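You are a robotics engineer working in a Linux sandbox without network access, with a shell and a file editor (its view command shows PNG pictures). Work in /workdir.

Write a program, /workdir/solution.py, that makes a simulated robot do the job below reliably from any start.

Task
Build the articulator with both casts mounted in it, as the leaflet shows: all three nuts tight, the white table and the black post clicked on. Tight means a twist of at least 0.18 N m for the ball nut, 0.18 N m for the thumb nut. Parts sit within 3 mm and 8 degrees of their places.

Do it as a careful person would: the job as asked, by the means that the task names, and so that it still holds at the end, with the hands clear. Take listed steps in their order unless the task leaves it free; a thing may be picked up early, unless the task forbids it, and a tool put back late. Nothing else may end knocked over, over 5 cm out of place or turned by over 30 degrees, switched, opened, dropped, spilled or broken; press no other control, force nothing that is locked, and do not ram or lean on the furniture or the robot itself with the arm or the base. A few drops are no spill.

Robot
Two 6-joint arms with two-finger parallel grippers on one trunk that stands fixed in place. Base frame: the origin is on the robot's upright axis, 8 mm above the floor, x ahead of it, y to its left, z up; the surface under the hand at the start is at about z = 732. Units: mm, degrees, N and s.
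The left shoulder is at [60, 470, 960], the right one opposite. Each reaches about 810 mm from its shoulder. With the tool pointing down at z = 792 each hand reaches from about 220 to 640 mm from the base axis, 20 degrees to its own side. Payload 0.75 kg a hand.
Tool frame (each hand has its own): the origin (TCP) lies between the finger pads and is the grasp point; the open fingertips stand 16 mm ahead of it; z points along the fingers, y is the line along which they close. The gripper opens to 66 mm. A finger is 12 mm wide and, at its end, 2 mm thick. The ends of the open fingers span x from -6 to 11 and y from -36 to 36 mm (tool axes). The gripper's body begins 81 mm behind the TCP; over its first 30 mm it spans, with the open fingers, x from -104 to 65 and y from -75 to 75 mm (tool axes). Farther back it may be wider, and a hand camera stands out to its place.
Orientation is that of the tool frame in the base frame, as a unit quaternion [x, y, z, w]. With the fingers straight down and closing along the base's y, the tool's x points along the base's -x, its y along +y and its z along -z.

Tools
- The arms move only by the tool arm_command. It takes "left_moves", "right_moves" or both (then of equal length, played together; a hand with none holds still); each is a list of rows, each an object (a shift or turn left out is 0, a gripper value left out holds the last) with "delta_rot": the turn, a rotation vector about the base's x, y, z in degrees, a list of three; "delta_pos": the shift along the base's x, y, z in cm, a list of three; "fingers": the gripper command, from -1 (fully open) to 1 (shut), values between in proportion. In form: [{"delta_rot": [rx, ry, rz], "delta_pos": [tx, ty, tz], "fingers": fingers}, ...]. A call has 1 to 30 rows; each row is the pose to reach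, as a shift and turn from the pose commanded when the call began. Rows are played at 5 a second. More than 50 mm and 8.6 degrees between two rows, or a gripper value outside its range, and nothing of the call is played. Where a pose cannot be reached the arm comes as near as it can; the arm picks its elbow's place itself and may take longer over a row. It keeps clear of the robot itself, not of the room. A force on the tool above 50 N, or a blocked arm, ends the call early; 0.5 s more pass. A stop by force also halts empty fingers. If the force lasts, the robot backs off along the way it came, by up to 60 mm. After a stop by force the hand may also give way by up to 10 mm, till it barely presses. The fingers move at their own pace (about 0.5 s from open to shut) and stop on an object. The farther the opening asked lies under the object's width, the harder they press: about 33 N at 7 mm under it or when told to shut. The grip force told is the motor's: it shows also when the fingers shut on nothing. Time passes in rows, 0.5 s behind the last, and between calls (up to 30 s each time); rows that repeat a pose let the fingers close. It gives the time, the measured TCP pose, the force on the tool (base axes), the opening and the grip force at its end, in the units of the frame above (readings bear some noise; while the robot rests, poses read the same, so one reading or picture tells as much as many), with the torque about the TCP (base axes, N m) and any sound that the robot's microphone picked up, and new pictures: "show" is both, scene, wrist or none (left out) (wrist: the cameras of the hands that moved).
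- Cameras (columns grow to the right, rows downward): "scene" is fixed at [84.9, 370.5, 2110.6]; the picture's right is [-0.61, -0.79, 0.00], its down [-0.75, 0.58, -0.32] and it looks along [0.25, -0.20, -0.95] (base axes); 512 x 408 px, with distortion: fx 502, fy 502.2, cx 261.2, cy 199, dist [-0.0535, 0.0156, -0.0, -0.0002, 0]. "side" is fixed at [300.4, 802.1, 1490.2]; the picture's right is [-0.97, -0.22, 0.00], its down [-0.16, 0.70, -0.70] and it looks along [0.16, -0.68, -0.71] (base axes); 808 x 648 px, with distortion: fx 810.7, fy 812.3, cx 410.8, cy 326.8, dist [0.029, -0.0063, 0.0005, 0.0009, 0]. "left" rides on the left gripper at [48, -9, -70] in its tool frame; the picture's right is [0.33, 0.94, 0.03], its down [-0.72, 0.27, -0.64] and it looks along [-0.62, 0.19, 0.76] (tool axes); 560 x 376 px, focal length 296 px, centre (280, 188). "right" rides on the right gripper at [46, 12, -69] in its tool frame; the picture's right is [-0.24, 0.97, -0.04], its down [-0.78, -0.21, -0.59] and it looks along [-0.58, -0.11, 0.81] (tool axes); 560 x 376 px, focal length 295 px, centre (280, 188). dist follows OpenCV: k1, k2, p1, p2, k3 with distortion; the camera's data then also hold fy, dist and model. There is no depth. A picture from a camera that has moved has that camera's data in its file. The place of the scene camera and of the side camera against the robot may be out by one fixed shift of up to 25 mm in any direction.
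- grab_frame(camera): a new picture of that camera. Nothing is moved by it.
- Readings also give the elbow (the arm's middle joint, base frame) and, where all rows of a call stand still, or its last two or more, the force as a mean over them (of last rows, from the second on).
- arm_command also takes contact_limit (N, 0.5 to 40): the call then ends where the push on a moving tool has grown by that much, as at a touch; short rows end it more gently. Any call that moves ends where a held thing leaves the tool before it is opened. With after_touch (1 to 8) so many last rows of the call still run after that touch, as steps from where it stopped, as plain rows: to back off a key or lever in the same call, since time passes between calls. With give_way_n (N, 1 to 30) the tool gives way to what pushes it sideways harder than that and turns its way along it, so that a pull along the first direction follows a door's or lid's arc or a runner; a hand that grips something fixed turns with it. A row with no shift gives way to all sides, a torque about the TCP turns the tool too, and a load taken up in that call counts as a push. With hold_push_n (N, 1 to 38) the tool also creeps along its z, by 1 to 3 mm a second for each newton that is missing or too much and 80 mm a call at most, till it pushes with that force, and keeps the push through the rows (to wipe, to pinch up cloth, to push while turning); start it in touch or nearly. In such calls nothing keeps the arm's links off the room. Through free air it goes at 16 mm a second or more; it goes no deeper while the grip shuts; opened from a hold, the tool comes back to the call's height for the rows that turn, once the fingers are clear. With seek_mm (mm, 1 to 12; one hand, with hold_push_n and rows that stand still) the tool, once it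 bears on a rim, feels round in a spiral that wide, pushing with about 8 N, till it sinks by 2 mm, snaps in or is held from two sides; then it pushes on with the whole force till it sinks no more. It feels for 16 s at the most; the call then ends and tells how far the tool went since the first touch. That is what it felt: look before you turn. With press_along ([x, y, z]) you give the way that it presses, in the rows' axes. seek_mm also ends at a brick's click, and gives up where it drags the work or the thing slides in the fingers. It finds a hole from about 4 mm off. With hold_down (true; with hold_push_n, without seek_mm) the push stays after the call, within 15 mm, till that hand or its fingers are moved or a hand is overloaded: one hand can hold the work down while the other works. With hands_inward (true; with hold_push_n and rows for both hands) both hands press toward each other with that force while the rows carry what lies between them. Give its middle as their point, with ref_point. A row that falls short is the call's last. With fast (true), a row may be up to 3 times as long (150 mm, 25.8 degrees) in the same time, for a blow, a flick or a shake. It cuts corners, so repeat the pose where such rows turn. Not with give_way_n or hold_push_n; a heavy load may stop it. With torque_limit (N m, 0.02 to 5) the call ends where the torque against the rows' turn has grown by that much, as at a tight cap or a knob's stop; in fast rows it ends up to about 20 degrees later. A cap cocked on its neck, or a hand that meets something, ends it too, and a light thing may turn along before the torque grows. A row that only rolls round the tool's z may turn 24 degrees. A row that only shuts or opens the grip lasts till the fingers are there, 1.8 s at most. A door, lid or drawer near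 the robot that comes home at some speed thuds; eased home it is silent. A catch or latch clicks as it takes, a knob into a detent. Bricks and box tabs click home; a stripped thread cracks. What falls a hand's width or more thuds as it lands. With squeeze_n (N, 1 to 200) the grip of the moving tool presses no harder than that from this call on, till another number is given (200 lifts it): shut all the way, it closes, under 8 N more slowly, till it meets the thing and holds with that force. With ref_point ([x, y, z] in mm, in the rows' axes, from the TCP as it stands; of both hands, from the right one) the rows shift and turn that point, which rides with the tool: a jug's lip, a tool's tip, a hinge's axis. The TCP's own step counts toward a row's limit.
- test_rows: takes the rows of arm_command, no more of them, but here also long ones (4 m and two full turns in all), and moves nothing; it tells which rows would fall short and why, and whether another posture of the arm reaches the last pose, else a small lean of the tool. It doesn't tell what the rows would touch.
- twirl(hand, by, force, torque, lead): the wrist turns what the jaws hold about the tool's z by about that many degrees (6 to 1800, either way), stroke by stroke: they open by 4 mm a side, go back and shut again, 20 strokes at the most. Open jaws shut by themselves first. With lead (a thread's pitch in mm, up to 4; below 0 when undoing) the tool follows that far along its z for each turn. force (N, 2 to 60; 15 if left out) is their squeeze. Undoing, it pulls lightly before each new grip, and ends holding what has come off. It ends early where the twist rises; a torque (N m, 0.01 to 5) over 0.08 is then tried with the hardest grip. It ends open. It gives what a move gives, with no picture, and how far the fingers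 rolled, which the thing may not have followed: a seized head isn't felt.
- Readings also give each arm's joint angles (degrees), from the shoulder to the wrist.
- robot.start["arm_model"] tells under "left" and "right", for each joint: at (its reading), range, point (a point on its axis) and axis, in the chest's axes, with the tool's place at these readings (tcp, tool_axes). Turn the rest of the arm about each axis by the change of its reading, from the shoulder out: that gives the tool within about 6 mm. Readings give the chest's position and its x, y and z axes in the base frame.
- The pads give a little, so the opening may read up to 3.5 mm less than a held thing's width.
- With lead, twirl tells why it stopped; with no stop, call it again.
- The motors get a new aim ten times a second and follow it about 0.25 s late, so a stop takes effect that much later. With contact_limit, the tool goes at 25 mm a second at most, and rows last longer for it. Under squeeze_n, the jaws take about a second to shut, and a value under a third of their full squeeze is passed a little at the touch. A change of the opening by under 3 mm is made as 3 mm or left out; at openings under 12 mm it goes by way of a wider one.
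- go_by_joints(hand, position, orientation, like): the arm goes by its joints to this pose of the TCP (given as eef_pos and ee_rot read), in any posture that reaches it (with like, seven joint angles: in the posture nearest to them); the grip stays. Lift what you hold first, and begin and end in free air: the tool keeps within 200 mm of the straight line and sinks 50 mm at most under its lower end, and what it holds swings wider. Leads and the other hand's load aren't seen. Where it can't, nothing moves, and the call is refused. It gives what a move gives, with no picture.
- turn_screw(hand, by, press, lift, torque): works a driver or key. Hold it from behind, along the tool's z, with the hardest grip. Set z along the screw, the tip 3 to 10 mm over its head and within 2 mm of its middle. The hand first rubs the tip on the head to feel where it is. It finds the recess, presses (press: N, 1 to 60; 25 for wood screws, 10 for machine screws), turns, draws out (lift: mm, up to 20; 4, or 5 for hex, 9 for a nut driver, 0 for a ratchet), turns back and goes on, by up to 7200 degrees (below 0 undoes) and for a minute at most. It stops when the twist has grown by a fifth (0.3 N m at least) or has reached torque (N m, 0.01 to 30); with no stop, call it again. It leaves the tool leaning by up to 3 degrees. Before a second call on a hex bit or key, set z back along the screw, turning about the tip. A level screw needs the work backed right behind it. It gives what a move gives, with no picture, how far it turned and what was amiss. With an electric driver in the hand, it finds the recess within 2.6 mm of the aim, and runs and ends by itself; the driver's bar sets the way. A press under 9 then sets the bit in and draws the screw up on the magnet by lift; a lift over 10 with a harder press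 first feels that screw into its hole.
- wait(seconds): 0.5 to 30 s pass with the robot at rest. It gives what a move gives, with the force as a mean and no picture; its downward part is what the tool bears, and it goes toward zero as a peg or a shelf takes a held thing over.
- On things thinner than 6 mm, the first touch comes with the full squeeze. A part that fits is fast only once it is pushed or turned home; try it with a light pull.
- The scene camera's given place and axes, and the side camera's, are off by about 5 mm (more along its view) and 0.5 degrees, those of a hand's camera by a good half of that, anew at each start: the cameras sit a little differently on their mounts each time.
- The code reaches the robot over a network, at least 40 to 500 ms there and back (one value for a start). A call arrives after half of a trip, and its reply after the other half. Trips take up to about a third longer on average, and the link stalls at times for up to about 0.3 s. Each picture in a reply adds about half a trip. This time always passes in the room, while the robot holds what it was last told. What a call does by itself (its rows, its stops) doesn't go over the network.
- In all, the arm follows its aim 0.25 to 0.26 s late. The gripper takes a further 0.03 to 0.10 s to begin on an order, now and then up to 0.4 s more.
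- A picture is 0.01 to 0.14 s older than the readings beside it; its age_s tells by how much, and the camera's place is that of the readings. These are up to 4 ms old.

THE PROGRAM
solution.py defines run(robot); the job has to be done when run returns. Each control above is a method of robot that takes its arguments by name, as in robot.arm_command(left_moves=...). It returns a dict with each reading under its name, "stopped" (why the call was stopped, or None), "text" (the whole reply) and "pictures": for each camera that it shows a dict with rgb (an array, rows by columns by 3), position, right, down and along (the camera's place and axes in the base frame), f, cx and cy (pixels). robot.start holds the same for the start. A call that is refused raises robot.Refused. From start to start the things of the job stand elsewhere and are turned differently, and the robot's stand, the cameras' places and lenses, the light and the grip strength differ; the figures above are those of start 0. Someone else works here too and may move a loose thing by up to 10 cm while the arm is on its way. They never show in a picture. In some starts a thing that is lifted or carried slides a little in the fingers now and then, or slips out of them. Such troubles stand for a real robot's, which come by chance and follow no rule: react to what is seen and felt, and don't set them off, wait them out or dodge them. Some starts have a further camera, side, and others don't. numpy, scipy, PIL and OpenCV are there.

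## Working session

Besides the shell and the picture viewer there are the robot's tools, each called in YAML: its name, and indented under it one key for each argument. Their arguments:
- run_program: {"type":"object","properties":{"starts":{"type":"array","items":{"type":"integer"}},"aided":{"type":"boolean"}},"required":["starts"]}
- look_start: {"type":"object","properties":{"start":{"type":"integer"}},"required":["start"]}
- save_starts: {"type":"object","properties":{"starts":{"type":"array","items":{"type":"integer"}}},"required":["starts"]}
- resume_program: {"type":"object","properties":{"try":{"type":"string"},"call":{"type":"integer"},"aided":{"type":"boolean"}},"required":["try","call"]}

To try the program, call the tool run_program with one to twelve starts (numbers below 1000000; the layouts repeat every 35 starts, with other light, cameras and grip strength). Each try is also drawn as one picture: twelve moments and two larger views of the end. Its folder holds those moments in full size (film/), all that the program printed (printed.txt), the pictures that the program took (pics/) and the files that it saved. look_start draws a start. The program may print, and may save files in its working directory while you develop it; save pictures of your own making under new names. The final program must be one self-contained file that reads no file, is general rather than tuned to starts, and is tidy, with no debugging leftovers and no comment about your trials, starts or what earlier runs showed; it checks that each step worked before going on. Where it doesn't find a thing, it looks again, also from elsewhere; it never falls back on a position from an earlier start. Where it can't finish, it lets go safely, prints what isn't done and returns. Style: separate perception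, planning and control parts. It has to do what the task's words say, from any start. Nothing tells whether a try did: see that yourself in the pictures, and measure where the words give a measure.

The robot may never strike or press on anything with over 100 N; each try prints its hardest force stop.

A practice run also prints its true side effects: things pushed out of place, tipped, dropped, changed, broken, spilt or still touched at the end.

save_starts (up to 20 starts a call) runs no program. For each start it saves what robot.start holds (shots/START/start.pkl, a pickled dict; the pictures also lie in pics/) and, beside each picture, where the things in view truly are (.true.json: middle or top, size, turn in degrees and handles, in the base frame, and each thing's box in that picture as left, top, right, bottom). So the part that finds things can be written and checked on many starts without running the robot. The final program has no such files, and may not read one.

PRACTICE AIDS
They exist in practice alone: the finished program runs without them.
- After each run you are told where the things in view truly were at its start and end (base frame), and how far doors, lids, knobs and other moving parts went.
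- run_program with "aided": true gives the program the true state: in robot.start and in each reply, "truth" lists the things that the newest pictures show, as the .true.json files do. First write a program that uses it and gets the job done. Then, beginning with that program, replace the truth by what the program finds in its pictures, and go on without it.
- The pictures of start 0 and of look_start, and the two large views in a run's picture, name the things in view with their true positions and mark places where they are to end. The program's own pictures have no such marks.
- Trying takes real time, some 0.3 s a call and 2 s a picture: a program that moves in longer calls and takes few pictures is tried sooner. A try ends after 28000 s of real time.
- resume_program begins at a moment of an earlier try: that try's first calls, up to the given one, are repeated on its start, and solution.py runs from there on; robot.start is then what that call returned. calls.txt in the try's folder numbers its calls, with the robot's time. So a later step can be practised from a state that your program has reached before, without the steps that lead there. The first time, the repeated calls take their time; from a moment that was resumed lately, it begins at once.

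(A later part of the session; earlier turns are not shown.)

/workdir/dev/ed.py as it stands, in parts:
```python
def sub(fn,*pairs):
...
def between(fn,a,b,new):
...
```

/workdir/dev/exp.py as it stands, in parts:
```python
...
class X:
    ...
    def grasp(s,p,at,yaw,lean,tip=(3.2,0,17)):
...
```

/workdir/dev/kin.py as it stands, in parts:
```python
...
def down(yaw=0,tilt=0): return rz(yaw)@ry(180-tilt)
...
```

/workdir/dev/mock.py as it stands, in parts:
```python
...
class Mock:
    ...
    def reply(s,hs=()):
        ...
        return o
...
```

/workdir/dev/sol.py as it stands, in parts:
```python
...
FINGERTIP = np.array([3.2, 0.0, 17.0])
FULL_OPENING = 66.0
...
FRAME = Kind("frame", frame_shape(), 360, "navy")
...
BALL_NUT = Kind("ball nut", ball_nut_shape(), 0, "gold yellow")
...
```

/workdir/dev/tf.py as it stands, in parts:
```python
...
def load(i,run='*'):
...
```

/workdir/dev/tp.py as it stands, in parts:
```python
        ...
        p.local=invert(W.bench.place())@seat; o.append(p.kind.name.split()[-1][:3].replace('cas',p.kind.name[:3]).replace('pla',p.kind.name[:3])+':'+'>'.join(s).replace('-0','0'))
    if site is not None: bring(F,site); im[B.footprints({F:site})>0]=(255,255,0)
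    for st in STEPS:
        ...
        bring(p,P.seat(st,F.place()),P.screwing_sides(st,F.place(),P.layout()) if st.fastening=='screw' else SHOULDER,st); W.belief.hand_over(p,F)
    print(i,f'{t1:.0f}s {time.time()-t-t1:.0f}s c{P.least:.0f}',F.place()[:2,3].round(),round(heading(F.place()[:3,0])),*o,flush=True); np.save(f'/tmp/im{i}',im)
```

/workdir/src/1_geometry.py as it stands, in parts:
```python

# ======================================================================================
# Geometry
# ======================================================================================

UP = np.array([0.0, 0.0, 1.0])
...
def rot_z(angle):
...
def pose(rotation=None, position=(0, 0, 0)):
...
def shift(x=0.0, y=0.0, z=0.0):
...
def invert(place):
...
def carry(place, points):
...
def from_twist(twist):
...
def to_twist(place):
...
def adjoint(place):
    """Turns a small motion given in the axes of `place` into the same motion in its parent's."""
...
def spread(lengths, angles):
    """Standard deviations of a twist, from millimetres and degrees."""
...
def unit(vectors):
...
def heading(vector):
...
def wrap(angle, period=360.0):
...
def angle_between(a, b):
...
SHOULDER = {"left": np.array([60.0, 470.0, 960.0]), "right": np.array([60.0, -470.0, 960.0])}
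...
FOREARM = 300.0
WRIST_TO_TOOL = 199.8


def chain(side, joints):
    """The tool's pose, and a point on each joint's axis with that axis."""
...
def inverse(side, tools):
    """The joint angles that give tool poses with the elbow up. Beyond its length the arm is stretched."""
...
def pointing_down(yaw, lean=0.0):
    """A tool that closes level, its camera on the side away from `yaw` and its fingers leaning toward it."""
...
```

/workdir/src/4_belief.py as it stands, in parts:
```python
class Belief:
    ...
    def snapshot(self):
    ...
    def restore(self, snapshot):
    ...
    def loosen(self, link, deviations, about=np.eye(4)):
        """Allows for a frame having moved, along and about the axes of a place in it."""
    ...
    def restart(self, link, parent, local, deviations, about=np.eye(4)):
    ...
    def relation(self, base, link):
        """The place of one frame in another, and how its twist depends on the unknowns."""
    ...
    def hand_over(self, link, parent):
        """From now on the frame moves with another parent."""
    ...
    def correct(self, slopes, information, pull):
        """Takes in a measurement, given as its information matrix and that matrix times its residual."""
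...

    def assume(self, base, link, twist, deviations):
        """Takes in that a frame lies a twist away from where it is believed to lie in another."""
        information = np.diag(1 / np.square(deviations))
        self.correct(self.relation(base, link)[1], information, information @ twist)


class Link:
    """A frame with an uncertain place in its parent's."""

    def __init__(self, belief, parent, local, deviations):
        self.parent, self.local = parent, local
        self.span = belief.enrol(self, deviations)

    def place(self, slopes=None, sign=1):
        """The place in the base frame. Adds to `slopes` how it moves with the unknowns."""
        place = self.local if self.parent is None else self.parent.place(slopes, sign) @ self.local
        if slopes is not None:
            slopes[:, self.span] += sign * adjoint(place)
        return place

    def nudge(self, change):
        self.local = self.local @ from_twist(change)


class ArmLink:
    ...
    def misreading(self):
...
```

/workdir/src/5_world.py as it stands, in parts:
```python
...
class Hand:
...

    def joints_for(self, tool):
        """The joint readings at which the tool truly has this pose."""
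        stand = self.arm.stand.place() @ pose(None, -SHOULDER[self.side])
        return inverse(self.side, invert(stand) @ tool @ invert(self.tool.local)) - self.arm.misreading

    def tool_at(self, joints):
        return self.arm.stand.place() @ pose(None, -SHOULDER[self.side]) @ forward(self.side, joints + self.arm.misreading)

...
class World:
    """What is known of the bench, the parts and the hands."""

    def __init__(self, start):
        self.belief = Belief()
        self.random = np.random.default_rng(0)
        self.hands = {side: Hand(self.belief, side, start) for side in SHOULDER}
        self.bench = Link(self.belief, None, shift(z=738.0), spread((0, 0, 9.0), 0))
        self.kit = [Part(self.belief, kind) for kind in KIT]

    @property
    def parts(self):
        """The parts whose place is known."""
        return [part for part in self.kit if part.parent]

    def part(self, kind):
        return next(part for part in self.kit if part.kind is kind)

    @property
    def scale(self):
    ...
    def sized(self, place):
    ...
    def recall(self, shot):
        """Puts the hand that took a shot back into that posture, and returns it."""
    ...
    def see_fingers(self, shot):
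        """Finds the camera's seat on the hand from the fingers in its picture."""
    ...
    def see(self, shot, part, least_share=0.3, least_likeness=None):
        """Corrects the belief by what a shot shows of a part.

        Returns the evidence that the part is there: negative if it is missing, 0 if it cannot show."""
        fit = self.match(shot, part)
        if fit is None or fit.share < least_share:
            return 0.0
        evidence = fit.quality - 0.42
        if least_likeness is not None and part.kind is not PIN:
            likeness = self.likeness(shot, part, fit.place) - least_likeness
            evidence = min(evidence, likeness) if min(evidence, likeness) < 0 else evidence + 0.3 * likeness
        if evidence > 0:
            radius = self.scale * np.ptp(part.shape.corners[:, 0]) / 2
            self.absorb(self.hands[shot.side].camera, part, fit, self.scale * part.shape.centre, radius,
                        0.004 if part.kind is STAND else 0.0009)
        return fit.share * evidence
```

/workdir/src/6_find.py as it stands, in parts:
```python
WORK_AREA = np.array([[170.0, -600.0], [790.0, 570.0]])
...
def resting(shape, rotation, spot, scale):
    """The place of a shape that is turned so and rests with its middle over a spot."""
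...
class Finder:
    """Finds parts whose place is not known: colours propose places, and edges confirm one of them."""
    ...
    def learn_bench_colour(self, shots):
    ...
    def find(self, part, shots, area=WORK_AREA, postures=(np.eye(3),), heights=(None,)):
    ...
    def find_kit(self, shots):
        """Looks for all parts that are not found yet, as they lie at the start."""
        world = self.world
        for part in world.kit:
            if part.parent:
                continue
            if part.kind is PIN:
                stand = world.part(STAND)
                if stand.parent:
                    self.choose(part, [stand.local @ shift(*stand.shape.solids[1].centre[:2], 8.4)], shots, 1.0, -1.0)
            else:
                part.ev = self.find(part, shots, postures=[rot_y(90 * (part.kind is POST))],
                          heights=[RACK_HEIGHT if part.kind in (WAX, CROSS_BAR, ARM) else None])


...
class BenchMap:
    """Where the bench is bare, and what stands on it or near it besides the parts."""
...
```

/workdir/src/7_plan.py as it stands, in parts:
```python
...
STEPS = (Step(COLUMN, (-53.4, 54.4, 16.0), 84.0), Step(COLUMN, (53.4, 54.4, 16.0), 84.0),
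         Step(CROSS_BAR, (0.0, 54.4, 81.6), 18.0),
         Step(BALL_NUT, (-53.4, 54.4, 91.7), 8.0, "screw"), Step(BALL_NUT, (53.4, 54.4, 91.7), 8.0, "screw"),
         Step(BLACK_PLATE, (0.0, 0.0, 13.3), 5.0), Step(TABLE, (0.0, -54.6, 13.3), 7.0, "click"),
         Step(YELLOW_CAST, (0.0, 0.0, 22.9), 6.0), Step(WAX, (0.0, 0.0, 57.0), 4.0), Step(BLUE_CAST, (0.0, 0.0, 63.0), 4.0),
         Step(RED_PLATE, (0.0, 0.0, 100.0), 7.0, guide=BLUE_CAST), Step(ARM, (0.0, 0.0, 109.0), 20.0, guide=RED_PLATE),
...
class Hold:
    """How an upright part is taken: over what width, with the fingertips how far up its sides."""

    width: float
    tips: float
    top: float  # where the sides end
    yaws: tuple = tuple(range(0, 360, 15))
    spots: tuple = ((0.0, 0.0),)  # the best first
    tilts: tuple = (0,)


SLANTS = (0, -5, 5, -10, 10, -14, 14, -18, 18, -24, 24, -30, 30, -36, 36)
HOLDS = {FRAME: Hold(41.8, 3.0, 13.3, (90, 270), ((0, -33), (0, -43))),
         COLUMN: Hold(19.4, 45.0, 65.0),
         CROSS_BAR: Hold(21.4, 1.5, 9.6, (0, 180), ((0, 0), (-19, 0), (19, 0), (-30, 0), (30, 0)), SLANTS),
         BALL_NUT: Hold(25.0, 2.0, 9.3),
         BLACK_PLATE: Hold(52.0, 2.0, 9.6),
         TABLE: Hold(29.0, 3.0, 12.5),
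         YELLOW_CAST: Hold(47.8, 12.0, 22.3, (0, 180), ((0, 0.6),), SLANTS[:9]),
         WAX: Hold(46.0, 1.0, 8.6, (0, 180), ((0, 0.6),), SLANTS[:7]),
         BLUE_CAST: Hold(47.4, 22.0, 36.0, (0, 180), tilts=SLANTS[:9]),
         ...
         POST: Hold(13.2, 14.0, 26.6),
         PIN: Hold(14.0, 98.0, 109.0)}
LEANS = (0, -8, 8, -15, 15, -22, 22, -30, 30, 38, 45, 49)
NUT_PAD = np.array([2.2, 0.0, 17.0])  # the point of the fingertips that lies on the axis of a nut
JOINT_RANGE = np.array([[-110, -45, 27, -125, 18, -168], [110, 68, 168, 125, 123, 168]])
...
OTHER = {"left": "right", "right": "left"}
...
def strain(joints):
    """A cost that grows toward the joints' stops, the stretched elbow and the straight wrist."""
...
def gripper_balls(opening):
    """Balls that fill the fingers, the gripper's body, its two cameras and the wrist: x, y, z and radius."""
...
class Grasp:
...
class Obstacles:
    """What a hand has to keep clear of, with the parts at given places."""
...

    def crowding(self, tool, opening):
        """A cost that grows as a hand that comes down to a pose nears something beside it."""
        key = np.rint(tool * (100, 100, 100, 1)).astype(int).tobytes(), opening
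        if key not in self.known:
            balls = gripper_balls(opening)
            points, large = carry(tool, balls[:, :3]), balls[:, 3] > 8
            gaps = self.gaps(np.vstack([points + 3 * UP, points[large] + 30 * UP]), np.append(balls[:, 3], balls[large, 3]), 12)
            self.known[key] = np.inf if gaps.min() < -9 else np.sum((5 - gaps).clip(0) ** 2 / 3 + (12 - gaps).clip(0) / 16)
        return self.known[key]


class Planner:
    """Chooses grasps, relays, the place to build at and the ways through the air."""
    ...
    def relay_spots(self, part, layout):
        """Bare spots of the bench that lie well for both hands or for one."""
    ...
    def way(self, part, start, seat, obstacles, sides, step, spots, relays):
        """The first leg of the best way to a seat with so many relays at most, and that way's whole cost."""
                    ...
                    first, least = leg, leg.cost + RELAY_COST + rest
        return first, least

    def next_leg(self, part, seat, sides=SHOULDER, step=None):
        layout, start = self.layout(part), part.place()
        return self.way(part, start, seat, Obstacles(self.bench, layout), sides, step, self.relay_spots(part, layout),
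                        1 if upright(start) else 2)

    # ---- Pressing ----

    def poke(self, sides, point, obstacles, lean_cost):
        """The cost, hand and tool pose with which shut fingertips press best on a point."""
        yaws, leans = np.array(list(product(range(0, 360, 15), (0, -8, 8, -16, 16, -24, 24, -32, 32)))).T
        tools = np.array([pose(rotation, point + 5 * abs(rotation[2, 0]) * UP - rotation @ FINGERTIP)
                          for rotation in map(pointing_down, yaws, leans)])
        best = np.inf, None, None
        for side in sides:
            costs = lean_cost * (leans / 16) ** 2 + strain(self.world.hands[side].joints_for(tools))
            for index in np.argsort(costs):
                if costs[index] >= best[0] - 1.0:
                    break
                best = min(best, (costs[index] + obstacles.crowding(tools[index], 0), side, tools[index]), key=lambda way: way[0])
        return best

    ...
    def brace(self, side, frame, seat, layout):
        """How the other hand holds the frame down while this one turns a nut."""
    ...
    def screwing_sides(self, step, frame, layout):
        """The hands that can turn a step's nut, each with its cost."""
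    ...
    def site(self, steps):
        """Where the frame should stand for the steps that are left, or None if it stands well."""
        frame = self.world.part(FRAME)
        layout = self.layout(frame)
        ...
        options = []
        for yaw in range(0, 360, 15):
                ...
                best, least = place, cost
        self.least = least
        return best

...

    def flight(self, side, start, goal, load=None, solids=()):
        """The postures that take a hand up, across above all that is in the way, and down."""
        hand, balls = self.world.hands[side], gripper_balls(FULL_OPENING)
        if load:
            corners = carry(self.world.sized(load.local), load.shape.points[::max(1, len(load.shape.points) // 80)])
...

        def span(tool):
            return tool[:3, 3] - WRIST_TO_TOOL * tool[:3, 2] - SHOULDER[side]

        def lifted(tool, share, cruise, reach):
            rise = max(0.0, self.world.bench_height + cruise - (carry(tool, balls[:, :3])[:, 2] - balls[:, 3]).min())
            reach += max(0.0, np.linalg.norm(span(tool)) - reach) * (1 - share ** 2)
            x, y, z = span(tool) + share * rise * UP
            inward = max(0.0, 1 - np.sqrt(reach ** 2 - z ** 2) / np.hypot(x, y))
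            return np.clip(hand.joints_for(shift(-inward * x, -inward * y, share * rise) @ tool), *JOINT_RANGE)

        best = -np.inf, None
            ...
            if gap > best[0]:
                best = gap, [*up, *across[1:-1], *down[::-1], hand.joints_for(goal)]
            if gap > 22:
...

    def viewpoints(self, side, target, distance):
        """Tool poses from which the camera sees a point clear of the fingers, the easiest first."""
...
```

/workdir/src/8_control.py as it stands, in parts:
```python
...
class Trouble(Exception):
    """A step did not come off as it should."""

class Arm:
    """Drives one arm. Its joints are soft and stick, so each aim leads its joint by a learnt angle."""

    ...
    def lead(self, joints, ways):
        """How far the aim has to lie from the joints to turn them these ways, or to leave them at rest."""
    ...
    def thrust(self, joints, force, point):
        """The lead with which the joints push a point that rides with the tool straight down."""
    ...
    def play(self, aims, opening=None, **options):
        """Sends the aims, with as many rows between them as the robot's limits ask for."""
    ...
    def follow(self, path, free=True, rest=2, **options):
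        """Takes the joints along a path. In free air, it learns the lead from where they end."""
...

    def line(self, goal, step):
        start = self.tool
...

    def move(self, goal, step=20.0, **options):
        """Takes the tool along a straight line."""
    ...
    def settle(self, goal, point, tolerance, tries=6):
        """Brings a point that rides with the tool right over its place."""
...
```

```bash
cd /workdir/dev && cat > t1.py <<'E'
from ed import *
between('4_belief.py','    def assume(','class Link:','''    def assume(self, base, link, place, deviations, about=np.eye(4)):
        """Takes in that a frame lies near a place in another."""
        believed, slopes = self.relation(base, link)
        information = np.diag(1 / np.square(deviations))
        self.correct(adjoint(invert(about)) @ slopes, information, information @ to_twist(invert(believed @ about) @ place @ about))


''')
sub('1_geometry.py',("WRIST_TO_TOOL = 199.8\n","WRIST_TO_TOOL = 199.8\nJOINT_STOPS = np.array([[-150, -80, 20, -150, 8, -173], [150, 69.5, 172, 150, 125, 173]])\n"))
sub('5_world.py',('''    def tool_at(self, joints):''','''    def span(self, tool):
        """The way from the shoulder to the wrist."""
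        return tool[:3, 3] - WRIST_TO_TOOL * tool[:3, 2] - self.arm.stand.local[:3, 3]

    def joints_near(self, tool, reach=602.0):
        """Like joints_for, but drawn in to a reach and kept off the joints' stops."""
        x, y, z = self.span(tool)
        inward = max(0.0, 1 - np.sqrt(reach ** 2 - z ** 2) / np.hypot(x, y))
        return np.clip(self.joints_for(shift(-inward * x, -inward * y) @ tool), *JOINT_STOPS)

    def tool_at(self, joints):'''),
('''    @property
    def scale(self):''','''    def load(self, side):
        """The part that a hand holds, if any."""
        return next((part for part in self.kit if part.parent is self.hands[side].tool), None)

    @property
    def scale(self):'''),
('''        return fit.share * evidence
''','''        return fit.share * evidence

    def leeway(self, part):
        """How far a part may have moved unnoticed, along and about the axes of a place in it."""
        centre = self.scale * part.shape.centre
        if part.parent is self.bench:
            return spread((5.0, 5.0, 0), (0, 0, 6.0)), pose(part.local[:3, :3].T, centre)
        if isinstance(part.parent, Part):
            return spread(2.5, 4.0), pose(None, centre)
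        return spread((2.5, 0.3, 2.5), (3.0, 6.0, 2.0)), invert(part.local) @ pose(None, FINGERTIP)

    def watch(self, shot, part):
        """Like see, but it also follows a part that was pushed a little or slid in the fingers."""
        least = (0.3, 0.1) if part.parent is self.bench and part.kind is not FRAME else (0.1, None)
        self.recall(shot)
        before = self.belief.snapshot()
        stayed, belief_then = self.see(shot, part, *least), self.belief.snapshot()
        self.belief.restore(before)
        self.belief.loosen(part, *self.leeway(part))
        moved = self.see(shot, part, *least)
        if moved > 1.12 * max(stayed, 0) + 0.015:
            return moved
        self.belief.restore(belief_then)
        return stayed
'''))
sub('7_plan.py',
('''    def crowding(self, tool, opening):
        """A cost that grows as a hand that comes down to a pose nears something beside it."""''','''    def crowding(self, tool, opening, way_out=UP):
        """A cost that grows as a hand nears something at a pose or on its way out of it."""'''),
('''points[large] + 30 * UP]), np.append(balls[:, 3], balls[large, 3]), 12)''','''points[large] + 30 * way_out]),
                             np.append(balls[:, 3], balls[large, 3]), 12)'''),
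('''                best = min(best, (costs[index] + obstacles.crowding(tools[index], 0), side, tools[index]), key=lambda way: way[0])''',
'''                cost = costs[index] + obstacles.crowding(tools[index], 0, -tools[index, :3, 2])
                best = min(best, (cost, side, tools[index]), key=lambda way: way[0])'''),
('''        self.least = least\n''',''),
('''    # ---- Pressing ----
''','''    def put_away(self, side):
        """A place on the bare bench where a hand can stand what it holds, or else lay it."""
        part, hand = self.world.load(side), self.world.hands[side]
        layout, rotation = self.layout(part), part.place()[:3, :3]
        lying = Rotation.align_vectors([rotation[:, 2] * (1, 1, 0) + 1e-6], [rotation[:, 2]])[0].as_matrix() @ rotation
        obstacles, best = Obstacles(self.bench, layout), (np.inf, None)
        for posture, spot, yaw in product((np.eye(3), lying), self.relay_spots(part, layout), range(0, 360, 30)):
            place = resting(part.shape, rot_z(yaw) @ posture, spot, self.world.scale)
            tool = place @ invert(part.local)
            cost = strain(hand.joints_for(tool)) + 100 * (posture is lying)
            if cost < best[0] and tool[2, 2] < -0.55:
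                best = min(best, (cost + obstacles.crowding(tool, round(hand.opening) + 9), place), key=lambda way: way[0])
        return best[1]

    # ---- Pressing ----
'''),
('''    def flight(self, side, start, goal, load=None, solids=()):''','''    def flight(self, side, start, goal, solids=()):'''),
('''        hand, balls = self.world.hands[side], gripper_balls(FULL_OPENING)
        if load:''','''        hand, load, balls = self.world.hands[side], self.world.load(side), gripper_balls(FULL_OPENING)
        if load:'''),
('''        def span(tool):
            return tool[:3, 3] - WRIST_TO_TOOL * tool[:3, 2] - SHOULDER[side]

''',''),
('''            reach += max(0.0, np.linalg.norm(span(tool)) - reach) * (1 - share ** 2)
            x, y, z = span(tool) + share * rise * UP
            inward = max(0.0, 1 - np.sqrt(reach ** 2 - z ** 2) / np.hypot(x, y))
            return np.clip(hand.joints_for(shift(-inward * x, -inward * y, share * rise) @ tool), *JOINT_RANGE)
''','''            reach += np.clip(np.linalg.norm(hand.span(tool)) - reach, 0, 602 - reach) * (1 - share ** 2)
            return hand.joints_near(shift(z=share * rise) @ tool, reach)
'''),
('hand.joints_for(goal)]','hand.joints_near(goal)]'))
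sub('6_find.py',("                part.ev = self.find(","                self.find("))
between('8_control.py','    def joints_for(self, tool):','    def line(','''    def joints_for(self, tool):
        joints = self.hand.joints_near(tool)
        if np.linalg.norm(self.hand.tool_at(joints)[:3, 3] - tool[:3, 3]) > 40:
            raise Trouble(f"the {self.side} arm cannot reach that far")
        return joints

''')
E
python t1.py; cat > ../src/9_skills.py <<'E'

    def grip(self, opening, **options):
        self.play([self.aim] * 2, opening, **options)

    def relax(self):
        self.play([self.joints + self.lead(self.joints, np.zeros(6))] * 2)

    def press(self, force, point=FINGERTIP):
        return self.play([self.joints + self.thrust(self.joints, force, point)] * 3)

    def spin(self, start, angles, force, point, **options):
        """Turns the tool from a posture about the line through the wrist and a point, and pushes that point down."""
        tool, points, _ = chain(self.side, start)
        wrist, axis = pose(None, points[3]), unit(carry(tool, point) - points[3])
        path = [inverse(self.side, wrist @ from_twist([0, 0, 0, *np.radians(angle) * axis]) @ invert(wrist) @ tool)
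                for angle in angles]
        return self.play([joints + self.thrust(joints, force, point) for joints in path], **options)

    def upright_at(self, point, roll):
        """The tool pose that has the nut pad at a point, with the last joint at an angle."""
        yaw = heading(point - SHOULDER[self.side]) - roll - self.hand.arm.misreading[5]
        rotation = pointing_down(yaw, np.degrees(NUT_PAD[0] / (WRIST_TO_TOOL + NUT_PAD[2])))
        return pose(rotation, point - rotation @ NUT_PAD)


class Worker:
    """Looks, grips, sets down, presses and screws with the two arms."""

    # x, y, z, yaw and lean of the left tool for a look over its half of the bench
    SURVEY = ((240, 40, 1010, -30, -15), (360, 160, 1060, 90, -30), (440, 120, 1060, 60, -30), (480, 280, 1060, 90, -30),
              (480, 320, 1010, 30, -30), (520, 280, 1010, -90, -15), (520, 320, 1010, -60, -15), (520, 360, 1060, -90, -30),
              (240, 400, 1010, -90, -30), (320, 400, 1060, 0, -30))
    PARKING = (300, 480, 1010, 0, 0)
    CLICK_FORCES = (12, 22, 30, 36)
    BRACE_FORCE = 20
    TIGHT = 0.31  # N m as the wrist reads it, with its friction of up to 0.07

    def __init__(self, robot):
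        self.world = World(robot.start)
        self.belief, self.frame = self.world.belief, self.world.part(FRAME)
        self.finder, self.planner = Finder(self.world), None
        self.arms = {side: Arm(robot, hand) for side, hand in self.world.hands.items()}
        for side, arm in self.arms.items():
            arm.partner = self.arms[OTHER[side]]

    # ---- Moving about ----

    @staticmethod
    def posture(arm, x, y, z, yaw, lean):
        mirror = np.sign(SHOULDER[arm.side][1])
        return pose(pointing_down(mirror * yaw, lean), (x, mirror * y, z))

    def park(self, arm, solids=()):
        goal = self.posture(arm, *self.PARKING)
        if np.linalg.norm(arm.miss(goal, FINGERTIP)) > 50:
            arm.follow(self.planner.flight(arm.side, arm.tool, goal, solids) if self.planner else [arm.joints_for(goal)])

    def fly(self, arm, goal, opening=None, solids=()):
        """Takes a hand through the air. The other one makes room, unless it is among the solids to avoid."""
        if not solids:
            self.park(arm.partner)
        arm.follow(self.planner.flight(arm.side, arm.tool, goal, solids), rest=3, opening=opening, show="wrist")

    # ---- Looking ----

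    def tour(self, aside=0):
        """Shots of the whole bench."""
        shots = []
        for side, order in (("left", 1), ("right", -1)):
            arm = self.arms[side]
            self.park(arm.partner)
            if self.planner:
                self.park(arm)
            for x, y, z, yaw, lean in self.SURVEY[::order]:
                arm.follow([arm.joints_for(self.posture(arm, x - abs(aside), y, z, yaw + aside, lean))], rest=3, show="wrist")
                shots.append(arm.shot())
        return shots

    def survey(self):
        shots = [arm.shot() for arm in self.arms.values()]
        for aside in (0, 20, -20):
            fresh = self.tour(aside)
            shots += fresh
            if not aside:
                for shot in shots:
                    self.world.see_fingers(shot)
                self.finder.learn_bench_colour(shots)
            self.finder.find_kit(shots)
            missing = [part.kind.name for part in self.world.kit if not part.parent]
            if not missing:
                self.planner = Planner(self.world, BenchMap(self.finder, shots))
                return
        raise Trouble("not found: " + ", ".join(missing))

    def search(self, part):
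        """Finds a part that is not where it was believed to be: first around that place, then all over the bench."""
        spot, shots = (part.place() if part.parent else part.local)[:3, 3] * (1, 1, 0) + self.world.bench_height * UP, []
        for side, tool in self.planner.viewpoints(spot):
            self.fly(self.arms[side], tool, None if self.world.load(side) else FULL_OPENING)
            shots.append(self.arms[side].shot())
        if not self.finder.find_again(part, shots, np.clip(spot[:2] + [[-150], [150]], *WORK_AREA)):
            if not self.finder.find_again(part, shots + self.tour(), WORK_AREA):
                raise Trouble(f"the {part.kind.name} is nowhere to be seen")

    def look(self, arm, part):
        return self.world.watch(arm.shot(), part)

    def look_at_work(self, arm):
        """Follows the frame, the parts on it and the part in the hand. Tells whether the work is still there."""
        shot = arm.shot()
        if self.world.load(arm.side):
            self.world.watch(shot, self.world.load(arm.side))
        evidence = self.world.watch(shot, self.frame)
        return evidence + sum(self.world.see(shot, part) for part in self.world.parts if part.parent is self.frame) >= 0

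    # ---- Taking and putting ----

    def pick(self, arm, part, grasp):
        """Takes a part and lifts it clear."""
        def goal(back=0.0):
            return part.place() @ grasp.tool @ shift(z=-back)

        planned = goal()
        self.fly(arm, goal(55), grasp.opening)
        for back in (18, 0):
            if self.look(arm, part) < 0:
                self.search(part)
                if np.abs(to_twist(invert(planned) @ goal()) / spread(8, 12)).max() > 1:
                    raise Moved(f"the {part.kind.name} has been moved")
                self.fly(arm, goal(55), grasp.opening)
                self.look(arm, part)
            arm.move(goal(back), 12 if back else 5, show="wrist" if back else "none")
        arm.settle(goal(), FINGERTIP, 0.8, 3)
        self.close_on(arm, part, grasp)
        arm.move(shift(z=HOLDS[part.kind].lift) @ arm.tool, 8, free=False, show="wrist")
        self.belief.loosen(part, spread(0.3, 0.7), grasp.tool)
        self.look(arm, part)

    def close_on(self, arm, part, grasp):
        arm.grip(0, squeeze_n=HOLDS[part.kind].squeeze)
        if not -6 < arm.opening - grasp.width < 5:
            raise Trouble(f"the fingers did not close on the {part.kind.name}")
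        self.belief.hand_over(part, arm.hand.tool)
        pads = grasp.tool @ pose(None, FINGERTIP)
        self.belief.loosen(part, spread((0.6, 1.5, 0.3), (0.7, 0.7, 2.0)), pads)
        self.belief.assume(arm.hand.tool, part, invert(grasp.tool), spread((9, 0.4, 9), 30), pads)

    def lower(self, arm, place, entry, look):
        """Lowers the part in a hand to a place, which is asked for anew after each look. Tells if it got down."""
        part = self.world.load(arm.side)

        def goal(height):
            return shift(z=height) @ place() @ invert(part.local)

        arm.move(goal(entry + 4), 10, show="wrist")
        look(arm)
        arm.settle(goal(entry + 3), part.local[:3, 3], 0.5)
        for height in sorted({max(entry - 8, -2.5), -2.5}, reverse=True):
            arm.move(goal(height), 3 if height > entry - 25 else 7, free=False)
            if arm.miss(goal(max(height, 0)), part.local[:3, 3])[2] > (4.0 if height > 0 else 2.0):
                return False
        return True

    def let_go(self, arm, parent):
        """Opens the hand and draws it back."""
        part = self.world.load(arm.side)
        arm.relax()
        self.belief.hand_over(part, parent)
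        arm.grip(min(arm.opening + 12, FULL_OPENING), squeeze_n=200)
        arm.follow(arm.line(arm.tool @ shift(z=-24), 6) + [arm.joints_for(arm.tool @ shift(z=-back)) for back in (38, 55)],
                   show="wrist")

    def put_down(self, arm, place):
        """Stands or lays the part in a hand on the bench."""
        part = self.world.load(arm.side)
        self.fly(arm, shift(z=35) @ place @ invert(part.local))
        self.look(arm, part)
        self.lower(arm, lambda: place, 3, lambda _: self.look(arm, part))
        self.let_go(arm, self.world.bench)
        deviations, about = self.world.leeway(part)
        self.belief.restart(part, self.world.bench, self.finder.on_bench(part, place), 0.3 * deviations, about)
        if self.look(arm, part) <= 0:
            self.search(part)

    def hover(self, arm, seat, height):
        """Brings the part in a hand high over its seat, and makes sure of the work below."""
        part = self.world.load(arm.side)
        for _ in range(2):
            self.fly(arm, shift(z=height) @ seat() @ invert(part.local))
            if self.look_at_work(arm):
                return
            self.search(self.frame)
        self.fly(arm, shift(z=height) @ seat() @ invert(part.local))

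    def insert(self, arm, seat, step):
        """Puts the part in a hand on its seat, and pushes it home if it has to click."""
        part = self.world.load(arm.side)
        self.hover(arm, seat, step.entry + 35)
        for _ in range(3):
            if self.lower(arm, seat, step.entry, self.look_at_work) or step.fastening:
                break
        if step.fastening:
            self.push_home(arm, part.local[:3, 3])
        self.let_go(arm, self.frame)

    # ---- Pressing and screwing ----

    def push_home(self, arm, point):
        for force in self.CLICK_FORCES:
            if not arm.press(force, point):
                break

    def touch(self, arm, tool, solids=()):
        """Sets the shut fingertips on the work. The tool's pose is given in the frame's axes."""
        self.fly(arm, self.frame.place() @ tool @ shift(z=-60), 0, solids)
        self.look_at_work(arm)
        arm.move(shift(z=5) @ self.frame.place() @ tool, 12, show="wrist")
        self.look_at_work(arm)
        arm.settle(shift(z=4) @ self.frame.place() @ tool, FINGERTIP, 0.8, 3)
        arm.move(shift(z=-3) @ self.frame.place() @ tool, 3, free=False)

    def withdraw(self, arm):
        arm.relax()
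        arm.move(shift(z=6) @ arm.tool, 3, rest=0)
        arm.move(arm.tool @ shift(z=-55), 12, show="wrist")

    def screw(self, arm, seat, step):
        """Runs the nut in a hand down its thread and tightens it. For a ball nut the other hand holds the frame."""
        nut, helper = self.world.load(arm.side), arm.partner if step.kind is BALL_NUT else None
        self.hover(arm, seat, step.entry + 30)
        sweep = self.planner.sweep(arm.side, seat())
        if helper:
            tool = self.planner.brace(arm.side, self.frame.place(), seat(), self.planner.layout(nut))[2]
            if tool is None:
                raise Trouble("no hand can hold the frame")
            self.touch(helper, invert(self.frame.place()) @ tool, sweep)
            helper.press(self.BRACE_FORCE)
        arm.follow([np.append(arm.joints[:5], -STROKE)], show="wrist")
        self.look_at_work(arm)
        turn = pose(rot_z(heading((invert(seat()) @ nut.place())[:3, 0])))
        self.lower(arm, lambda: shift(z=step.entry - 1) @ seat() @ turn, 1, self.look_at_work)
        height, pad = step.entry - 1.0, nut.local[:3, 3]
        for _ in range(int(step.entry) + 6):
            roll = arm.joints[5]
            free = arm.spin(arm.joints, np.arange(8, STROKE - roll, 8), 0, pad, torque_limit=0.12)
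            tight = not free and self.tighten(arm, helper, pad)
            height = max(0.0, height - THREAD_PITCH * (arm.joints[5] - roll) / 360)
            if tight:
                break
            height, pad = self.regrip(arm, nut, seat, height), NUT_PAD
        self.let_go(arm, self.frame)
        if helper:
            self.withdraw(helper)
            self.park(helper, sweep)
        return tight

    def regrip(self, arm, nut, seat, height):
        """Lets go of a nut, rolls back and takes it again. Returns its height over its seat."""
        hold = HOLDS[nut.kind]
        arm.relax()
        arm.grip(self.world.scale * hold.width + 11)
        self.belief.restart(nut, self.frame, invert(self.frame.place()) @ shift(z=height) @ seat(), spread((0.5, 0.5, 0.6), 0.3))
        arm.move(shift(z=8) @ arm.tool, 4, rest=0)
        arm.follow([arm.joints_for(arm.upright_at(nut.place()[:3, 3] + 12 * UP, -STROKE))], rest=3, fast=True, show="wrist")
        self.look_at_work(arm)
        if self.look(arm, nut) < 0:
            raise Trouble(f"the {nut.kind.name} has come off")
        goal = arm.upright_at(nut.place()[:3, 3] + max(hold.tips, 3.0 - height) * UP, -STROKE)
        arm.move(goal, 4)
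        arm.settle(goal, NUT_PAD, 0.6, 4)
        self.close_on(arm, nut, Grasp(invert(nut.place()) @ goal, self.world.scale * hold.width, 0))
        return nut.place()[2, 3] - seat()[2, 3]

    def tighten(self, arm, helper, pad):
        """Turns on in small steps till the twist is high enough. Tells whether it got there."""
        if helper:
            helper.press(self.BRACE_FORCE)
        start = arm.joints
        for angle in np.arange(5, min(50, JOINT_STOPS[1, 5] - start[5]), 4):
            arm.spin(start, [angle] * 2, 0 if helper else 15, pad)
            if arm.reply[f"{arm.side}_torque"][2] > self.TIGHT:
                return True
        return False


# ======================================================================================
# The job
# ======================================================================================

class Job:
    ATTEMPTS = 5

    def __init__(self, robot):
        self.worker = Worker(robot)
        self.world, self.frame = self.worker.world, self.worker.frame
        self.mounted = []

    @property
    def steps_left(self):
        return STEPS[len(self.mounted):]

    def seat(self, step):
        """Where a step's part has to go, lined up with the part that takes it."""
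        seat = self.worker.planner.seat(step, self.frame.place())
        if step.guide is not FRAME:
            own = next(other for other in STEPS if other.kind is step.guide)
            seat[:2, 3] = carry(self.world.sized(self.world.part(step.guide).place()), np.subtract(step.seat, own.seat))[:2]
        return seat

    def fetch(self, part, place, sides=SHOULDER, step=None):
        """Takes a part so that it can be put at a place, by way of the bench if need be. Returns that last leg."""
        worker = self.worker
        if not part.parent:
            worker.search(part)
        for _ in range(4):
            leg = worker.planner.next_leg(part, place, sides, step)[0]
            if not leg.side:
                break
            worker.pick(worker.arms[leg.side], part, leg.grasp)
            if leg.place is place:
                return leg
            worker.put_down(worker.arms[leg.side], leg.place @ leg.twin)
        raise Trouble(f"no hand can bring the {part.kind.name} to its place")

    def place_frame(self):
        site = self.worker.planner.site(self.steps_left)
        if site is not None:
            self.worker.put_down(self.worker.arms[self.fetch(self.frame, site).side], site)

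    def mount(self, part, step):
        worker, planner = self.worker, self.worker.planner
        screwed = step.fastening == "screw"
        sides = planner.screwing_sides(step, self.frame.place(), planner.layout(part)) if screwed else SHOULDER
        leg = self.fetch(part, self.seat(step), sides, step)
        arm = worker.arms[leg.side]
        if not screwed:
            worker.insert(arm, lambda: self.seat(step) @ leg.twin, step)
        elif not worker.screw(arm, lambda: self.seat(step) @ leg.twin, step):
            raise Trouble(f"the {part.kind.name} does not get tight")
        self.check(arm, part, step)

    def check(self, arm, part, step):
        """Makes sure by sight that a part sits on its seat."""
        belief = self.world.belief
        belief.loosen(part, spread(1.0, 1.5))
        self.worker.look_at_work(arm)
        evidence = self.worker.look(arm, part)
        seat = self.worker.planner.seat(step, np.eye(4))
        miss = invert(seat) @ part.local
        yaw = wrap(heading(miss[:3, 0]), part.kind.period) if part.kind.period else 0.0
        if evidence < 0 or np.linalg.norm(miss[:3, 3]) > 2.8 or max(abs(yaw), angle_between(miss[:3, 2], UP)) > 6:
            raise Trouble(f"the {part.kind.name} does not sit right")
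        belief.assume(self.frame, part, seat @ pose(rot_z(heading(miss[:3, 0]) - yaw)), spread(0.5, (0.4, 0.4, 1.5)))

    def persist(self, action, *arguments):
        """Tries an action till it comes off, and brings the hands to order after each failure."""
        for left in reversed(range(self.ATTEMPTS)):
            try:
                return action(*arguments)
            except Trouble as trouble:
                if not left:
                    raise
                print(f"Trying again: {trouble}.")
                self.worker.recover()

    def build(self):
        if not self.worker.planner:
            self.persist(self.worker.survey)
            self.persist(self.place_frame)
        for step in self.steps_left:
            loose = [part for part in self.world.kit if part.kind is step.kind and part not in self.mounted]
            part = min(loose, key=lambda part: np.linalg.norm((part.place() - self.seat(step))[:3, 3]))
            self.persist(self.mount, part, step)
            self.mounted.append(part)


def run(robot):
    job = Job(robot)
    try:
        job.build()
        print("The articulator is built.")
    except (Trouble, robot.Refused) as trouble:
        print(f"Giving up: {trouble}. Not done: {', '.join(step.kind.name for step in job.steps_left)}.")
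    job.worker.finish()
E
cat > t1.py <<'E'
from ed import *
sub('8_control.py',('''class Arm:''','''class Moved(Trouble):
    """A part no longer lies as the plan took it to."""


STROKE = 165.0  # the tool rolls from minus this to this while it turns a nut
THREAD_PITCH = 1.0


class Arm:'''))
sub('7_plan.py',('''    tilts: tuple = (0,)
''','''    tilts: tuple = (0,)
    squeeze: float = 200.0
    lift: float = 30.0  # straight up, to get it clear
'''),("SLANTS[:7]),","SLANTS[:7], squeeze=12.0),"),("PIN: Hold(14.0, 98.0, 109.0)","PIN: Hold(14.0, 98.0, 109.0, lift=55.0)"))
between('7_plan.py','    def viewpoints(',None,'''    def viewpoints(self, target):
        """Three hands and tool poses whose cameras see the bench around a point from different sides."""
        obstacles, options, chosen = Obstacles(self.bench, self.layout()), [], []
        busy = [side for side in SHOULDER if self.world.load(side)]
        for side, yaw, lean, distance in product(busy or SHOULDER, range(0, 360, 30), (-30, -15, 0, 15), (290, 350, 420)):
            hand, rotation = self.world.hands[side], pointing_down(yaw, lean)
            eye = hand.camera.local[:3, 3]
            sight = rotation @ unit(FINGERTIP + (20, 0, 0) - eye)
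            tool = pose(rotation, target - distance * sight - rotation @ eye)
            cost = strain(hand.joints_for(tool)) + ((lean + 12) / 25) ** 2 + distance / 60
            if cost < np.inf and obstacles.crowding(shift(z=-110 if busy else -25) @ tool, FULL_OPENING) < 1:
                options.append((cost, side, tool))
        while options and len(chosen) < 3:
            _, side, tool = min(options, key=lambda option: option[0])
            chosen.append((side, tool))
            options = [(cost + 2 * (other != side) + 6 * max(0, view[:3, 0] @ tool[:3, 0]), other, view)
                       for cost, other, view in options]
        return sorted(chosen, key=lambda choice: choice[0])
''')
sub('9_skills.py',('''

# ======================================================================================
# The job''','''
    # ---- After trouble ----

    def recover(self):
        """Frees the hands and raises them. What one of them still holds is put on the bench."""
        for arm in sorted(self.arms.values(), key=lambda arm: arm.tool[2, 3]):
            part = self.world.load(arm.side)
            if part and arm.opening < 4:
                self.belief.hand_over(part, self.world.bench)
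                part.parent = part = None
            if arm.tool[2, 3] < self.world.bench_height + 170 and not part:
                arm.relax()
                arm.grip(min(arm.opening + 12, FULL_OPENING))
                self.withdraw(arm)
            elif part:
                arm.move(shift(z=30) @ arm.tool, 6, free=False)
                place = self.planner.put_away(arm.side)
                self.put_down(arm, place)

    def finish(self):
        self.recover()
        for arm in self.arms.values():
            self.park(arm)


# ======================================================================================
# The job'''))
E
python t1.py; cd ..; ./build.sh; cd dev; sed -i 's/ c{P.least:.0f}//; s/; im\[B.footprints({F:site})>0\]=(255,255,0)//' tp.py; export OPENBLAS_NUM_THREADS=1; (timeout 560 python tp.py $(seq 0 2 34) > /tmp/a.txt 2>&1 & timeout 560 python tp.py $(seq 1 2 34) > /tmp/b.txt 2>&1; wait); sort -n /tmp/a.txt /tmp/b.txt
```

```text
0 8s 1s [310. -30.] -15 fra:l-8 col:l0 col:l0 bar:l0 nut:l0 nut:l15>l0 bla:r-30 tab:l8 yel:r15t14(11) bit:r0t5 blu:r0 red:l30 arm:l0 nut:r0 pos:l45t-4>l0 pin:l15
1 7s 7s [365. -30.] 100 col:l15 col:l0 bar:l23t17(18) nut:l30>r0 nut:l0 bla:r0 tab:l8 yel:r-15t-14(11) bit:r0t-5 blu:r0 red:r0 arm:l-8 nut:r30>r0 pos:r45t-4>r45>r0 pin:l22
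2 5s 4s [270.  10.] 90 fra:r8 col:l0 col:r22 bar:l-15t-5 nut:l0 nut:l0 bla:r0 tab:l0 yel:r8>r0t14(7) bit:r0t5 blu:r0 red:r0 arm:l0 nut:l0 pos:r45t4>r0 pin:l0
3 7s 1s [380.  30.] 30 fra:l0 col:l0 col:l0 bar:l8t-5(6) nut:l0 nut:l-15>l0 bla:r8 tab:l8 yel:r0t10(7) bit:r0t-5 blu:r8 red:l0 arm:l-8t-5 nut:r0>l0 pos:l49t3(16)>l0 pin:l22
4 7s 2s [310.  50.] 60 fra:l0 col:l-8 col:l0 bar:l0 nut:l0 nut:l0 bla:r8 tab:l-8 yel:l-16t-17(13) bit:r0t5 blu:r8 red:r0 arm:l0 nut:r30>l0 pos:r46t10(13)>l0 pin:l0
5 8s 5s [389. -85.] -113 col:r-8 col:r0 bar:l45t7(10) nut:l15>r0 nut:r0 bla:r-22 tab:l15 yel:r0t-14(7) bit:r0t-5 blu:r-15 red:r-8 arm:l-30 nut:r30>r0 pos:l50t12(18)>r0 pin:l22
6 8s 1s [350.  40.] 15 fra:l0 col:l0 col:l0 bar:l0 nut:l0 nut:l0 bla:r8 tab:l-8 yel:r0t10(7) bit:r0t-5 blu:r-22>r8 red:r8 arm:l0 nut:l22>l0 pos:l49>l0 pin:l-8
7 5s 3s [ 330. -100.] 15 fra:r0 col:l0 col:l-8 bar:l0t-5 nut:l0 nut:l0 bla:r0 tab:r8 yel:r0t10(6) bit:r0t-5 blu:r0 red:r0 arm:l8t5 nut:l0>r0 pos:l0>l49>l0 pin:r15
8 2s 2s [ 350. -160.] -135 fra:r0 col:l45(7) col:r38 bar:l-22>l-36t-31(86) nut:l8>r0 nut:r30>r0 bla:r0 tab:l22 yel:r8t-10(7) bit:r0t-5 blu:r0 red:r-8 arm:r-30t4 nut:r0 pos:r15>r45>r0 pin:r0
9 3s 1s [ 370. -170.] -135 fra:r0 col:r0 col:r0 bar:r-30t4(9) nut:l0>r0 nut:r-8>r0 bla:r0 tab:l22 yel:r8t-10(10) bit:r0t-5 blu:r-8 red:r-22 arm:r30 nut:r0 pos:r50t12(13)>r0 pin:r0
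10 9s 1s [330. -20.] 135 fra:l-15 col:l22 col:l0 bar:l-8t-5 nut:l22>r0 nut:r0 bla:r0 tab:l8 yel:r8t14(7) bit:r0t-5 blu:r0 red:r22 arm:l0 nut:l30>l0 pos:l45t-4>l0 pin:l8
11 8s 4s [310. -10.] 15 fra:l15 col:l0 col:l0 bar:l0 nut:l0 nut:l0 bla:r15 tab:l-8 yel:r0t-10(7) bit:r0t-5 blu:r8 red:r0 arm:l0 nut:l0 pos:r-31t16(137)>r45>l0 pin:l-15
12 7s 1s [300. -20.] 75 fra:r0 col:l30 col:l30 bar:l-22t-5 nut:l0 nut:l0 bla:r0 tab:r15 yel:r0t10(8) bit:r8t5 blu:r0 red:r0 arm:l0 nut:l0 pos:l49>l0 pin:l-15
13 3s 4s [350.  90.] -45 fra:r30>r15 col:l0 col:l0 bar:l-22t-5 nut:l0 nut:l0 bla:r15 tab:l-8 yel:r0t14(7) bit:l15t5 blu:r-15t10 red:r-15 arm:l0 nut:l0 pos:l30>l45>l0 pin:l0
14 5s 2s [280.  60.] 0 fra:r15 col:l0 col:l0 bar:l-8 nut:l0 nut:l0 bla:r0 tab:l-8 yel:r0t-10(8) bit:r0t5 blu:l-22t-5 red:r22 arm:l0 nut:l30>r0 pos:l-8>l45>l0 pin:l0
15 7s 3s [360. -10.] 0 fra:r-15 col:l0 col:l-15 bar:l0 nut:l15>l0 nut:l0 bla:r0 tab:l15 yel:r8t-10(7) bit:r8t-5 blu:FAIL red:l38(6) arm:l0 nut:l0 pos:l-8>l45>l0 pin:l22
16 4s 5s [340. -20.] 45 fra:r0 col:l0 col:l0 bar:l0 nut:l0 nut:l15>l0 bla:r-8 tab:l15 yel:r-8t10(7) bit:r-22t-5(9) blu:r0 red:r0 arm:l0 nut:l0 pos:l39t-11(15)>l45>l0 pin:l22
17 9s 3s [320. -60.] 90 fra:r0 col:l-15 col:l-22 bar:l8 nut:l15>r0 nut:l0 bla:r-8 tab:r8(9) yel:r0t10(7) bit:r0t-5 blu:r22 red:r0 arm:l-8 nut:l-15>r0(44) pos:l45>l0 pin:l22
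18 5s 7s [400. -60.] 105 fra:r0 col:l30 col:l0 bar:l15 nut:r0 nut:l0 bla:r-8 tab:l22 yel:r8t-10(8) bit:r0t-5 blu:r-8 red:r0 arm:l-15t10 nut:l8>r0 pos:r39t-11(17)>r45>r0 pin:r-15
19 8s 2s [290. -40.] 75 fra:r0 col:l8 col:r0 bar:l-30t-9(15) nut:l22>l0 nut:r30>l0 bla:r0 tab:l-8 yel:FAIL bit:r8t5 blu:r0 red:r0 arm:l-8 nut:l0 pos:l49t-7(8)>l0 pin:l15
20 9s 5s [320.  10.] 15 fra:l8 col:l0 col:l0 bar:l0 nut:l0 nut:l0 bla:r0 tab:l0 yel:l-8t-10(7) bit:r0t-5 blu:r0 red:r38 arm:l0 nut:l0 pos:l49(18)>l45>l0 pin:l15
21 4s 5s [380. -70.] -165 fra:r-22 col:l38 col:r0 bar:l41t19(36)>r30 nut:l8>r0 nut:l8>r0 bla:r0 tab:l0 yel:r0t10(7) bit:r0t5 blu:r8 red:r-8 arm:l22 nut:l-8>r0 pos:r38t-4(7)>l46t13(14)>r0 pin:l-8
22 6s 7s [360.  40.] 30 fra:r15 col:l0 col:l0 bar:l0 nut:l0 nut:l0 bla:r8 tab:l0 yel:l-8t14(9) bit:r0t-5 blu:r15>l0 red:r8 arm:l0 nut:l0 pos:l-15>r45>l0 pin:l15
23 9s 1s [390.  40.] -30 fra:r0 col:l0 col:l8 bar:l0 nut:l0 nut:l0 bla:r8 tab:l8 yel:r0t10(7) bit:r0t-5 blu:r8t5 red:r15 arm:l0 nut:l0 pos:l45t4>l0 pin:l-8
24 6s 11s [300. -40.] 75 fra:r0 col:l8 col:l0 bar:l-8 nut:l0 nut:l0 bla:r-8 tab:l30 yel:r-8t-10(7) bit:r-8t5 blu:r0 red:r0 arm:l0 nut:l-30>l0 pos:l38>l45>l0 pin:l15
25 4s 3s [ 421. -143.] -106 col:r0 col:l0>r0 bar:r45(11) nut:l0>r0 nut:r0 bla:r-8 tab:l30 yel:r0t-14(7) bit:r0t-5 blu:r0 red:r0 arm:r30 nut:r0 pos:r-30t-4(19)>r49>r0 pin:r-8
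26 6s 1s [400. -20.] 15 fra:r8 col:l0 col:l-8 bar:l8 nut:l0 nut:l0 bla:r0 tab:l22 yel:r0t10(7) bit:r0t5 blu:r8t-5 red:r-8 arm:l8 nut:r0 pos:l46t-10(10)>l0 pin:l30
27 5s 4s [ 280. -130.] 150 fra:r0 col:r15 col:r0 bar:l-30t4 nut:l8>r0 nut:l15>r0 bla:r-8 tab:l-8 yel:r31t-16(16) bit:r0t-5 blu:r0 red:r-8 arm:l-30t-4 nut:r0 pos:l15>l49t3(6)>r0 pin:l-22
28 9s 1s [280. -30.] 15 fra:r0 col:l8 col:l0 bar:l0 nut:l0 nut:l0 bla:r0 tab:l8 yel:r8t10(7) bit:r0t-5 blu:r22 red:r-15 arm:l-8 nut:l0 pos:r45t7(8)>r0 pin:l-15
29 10s 2s [290.  10.] 75 fra:r0 col:l0 col:l30 bar:l0 nut:l0 nut:l0 bla:r8 tab:r-8 yel:r0t14(7) bit:r8t5 blu:r0 red:r0 arm:l0 nut:r0 pos:l30>l45>l0 pin:l8
30 6s 2s [400.  70.] 15 fra:l0 col:l0 col:l0 bar:l0 nut:l0 nut:l0 bla:r-22 tab:l8 yel:r-8t-14(7) bit:FAIL blu:l-8t-5 red:r30 arm:l0 nut:l22>l0 pos:l22>l49>l0 pin:l15
31 9s 1s [310. -20.] 45 fra:l8 col:l0 col:l0 bar:l0 nut:l0 nut:l0 bla:r0 tab:l8 yel:r0t14(7) bit:r-8t5 blu:r0 red:l0 arm:l0 nut:FAIL pos:l45>l0 pin:l15
32 9s 2s [330.  20.] 105 fra:l0 col:l0 col:r0 bar:l0 nut:l15(14)>r0 nut:r0 bla:r0 tab:l0 yel:r0t-10(7) bit:r0t5 blu:r-8 red:r0 arm:l0 nut:r49(121)>r0 pos:l46t-13(16)>l0 pin:l0
33 9s 4s [280. -20.] 90 fra:r0 col:l0 col:l8 bar:l0 nut:l0 nut:l0 bla:l38 tab:l15 yel:r0t10(8) bit:r-8t-5 blu:r0 red:r0 arm:l0 nut:l-15>r0 pos:l0>l45>l0 pin:l-8
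34 5s 1s [380.  50.] 0 fra:l15 col:l0 col:l0 bar:l0 nut:l0 nut:l0 bla:r-8 tab:l-8 yel:r0t-10(8) bit:r8t5 blu:r-8t-5 red:l0 arm:l0 nut:l0 pos:r45>l0 pin:l15
```

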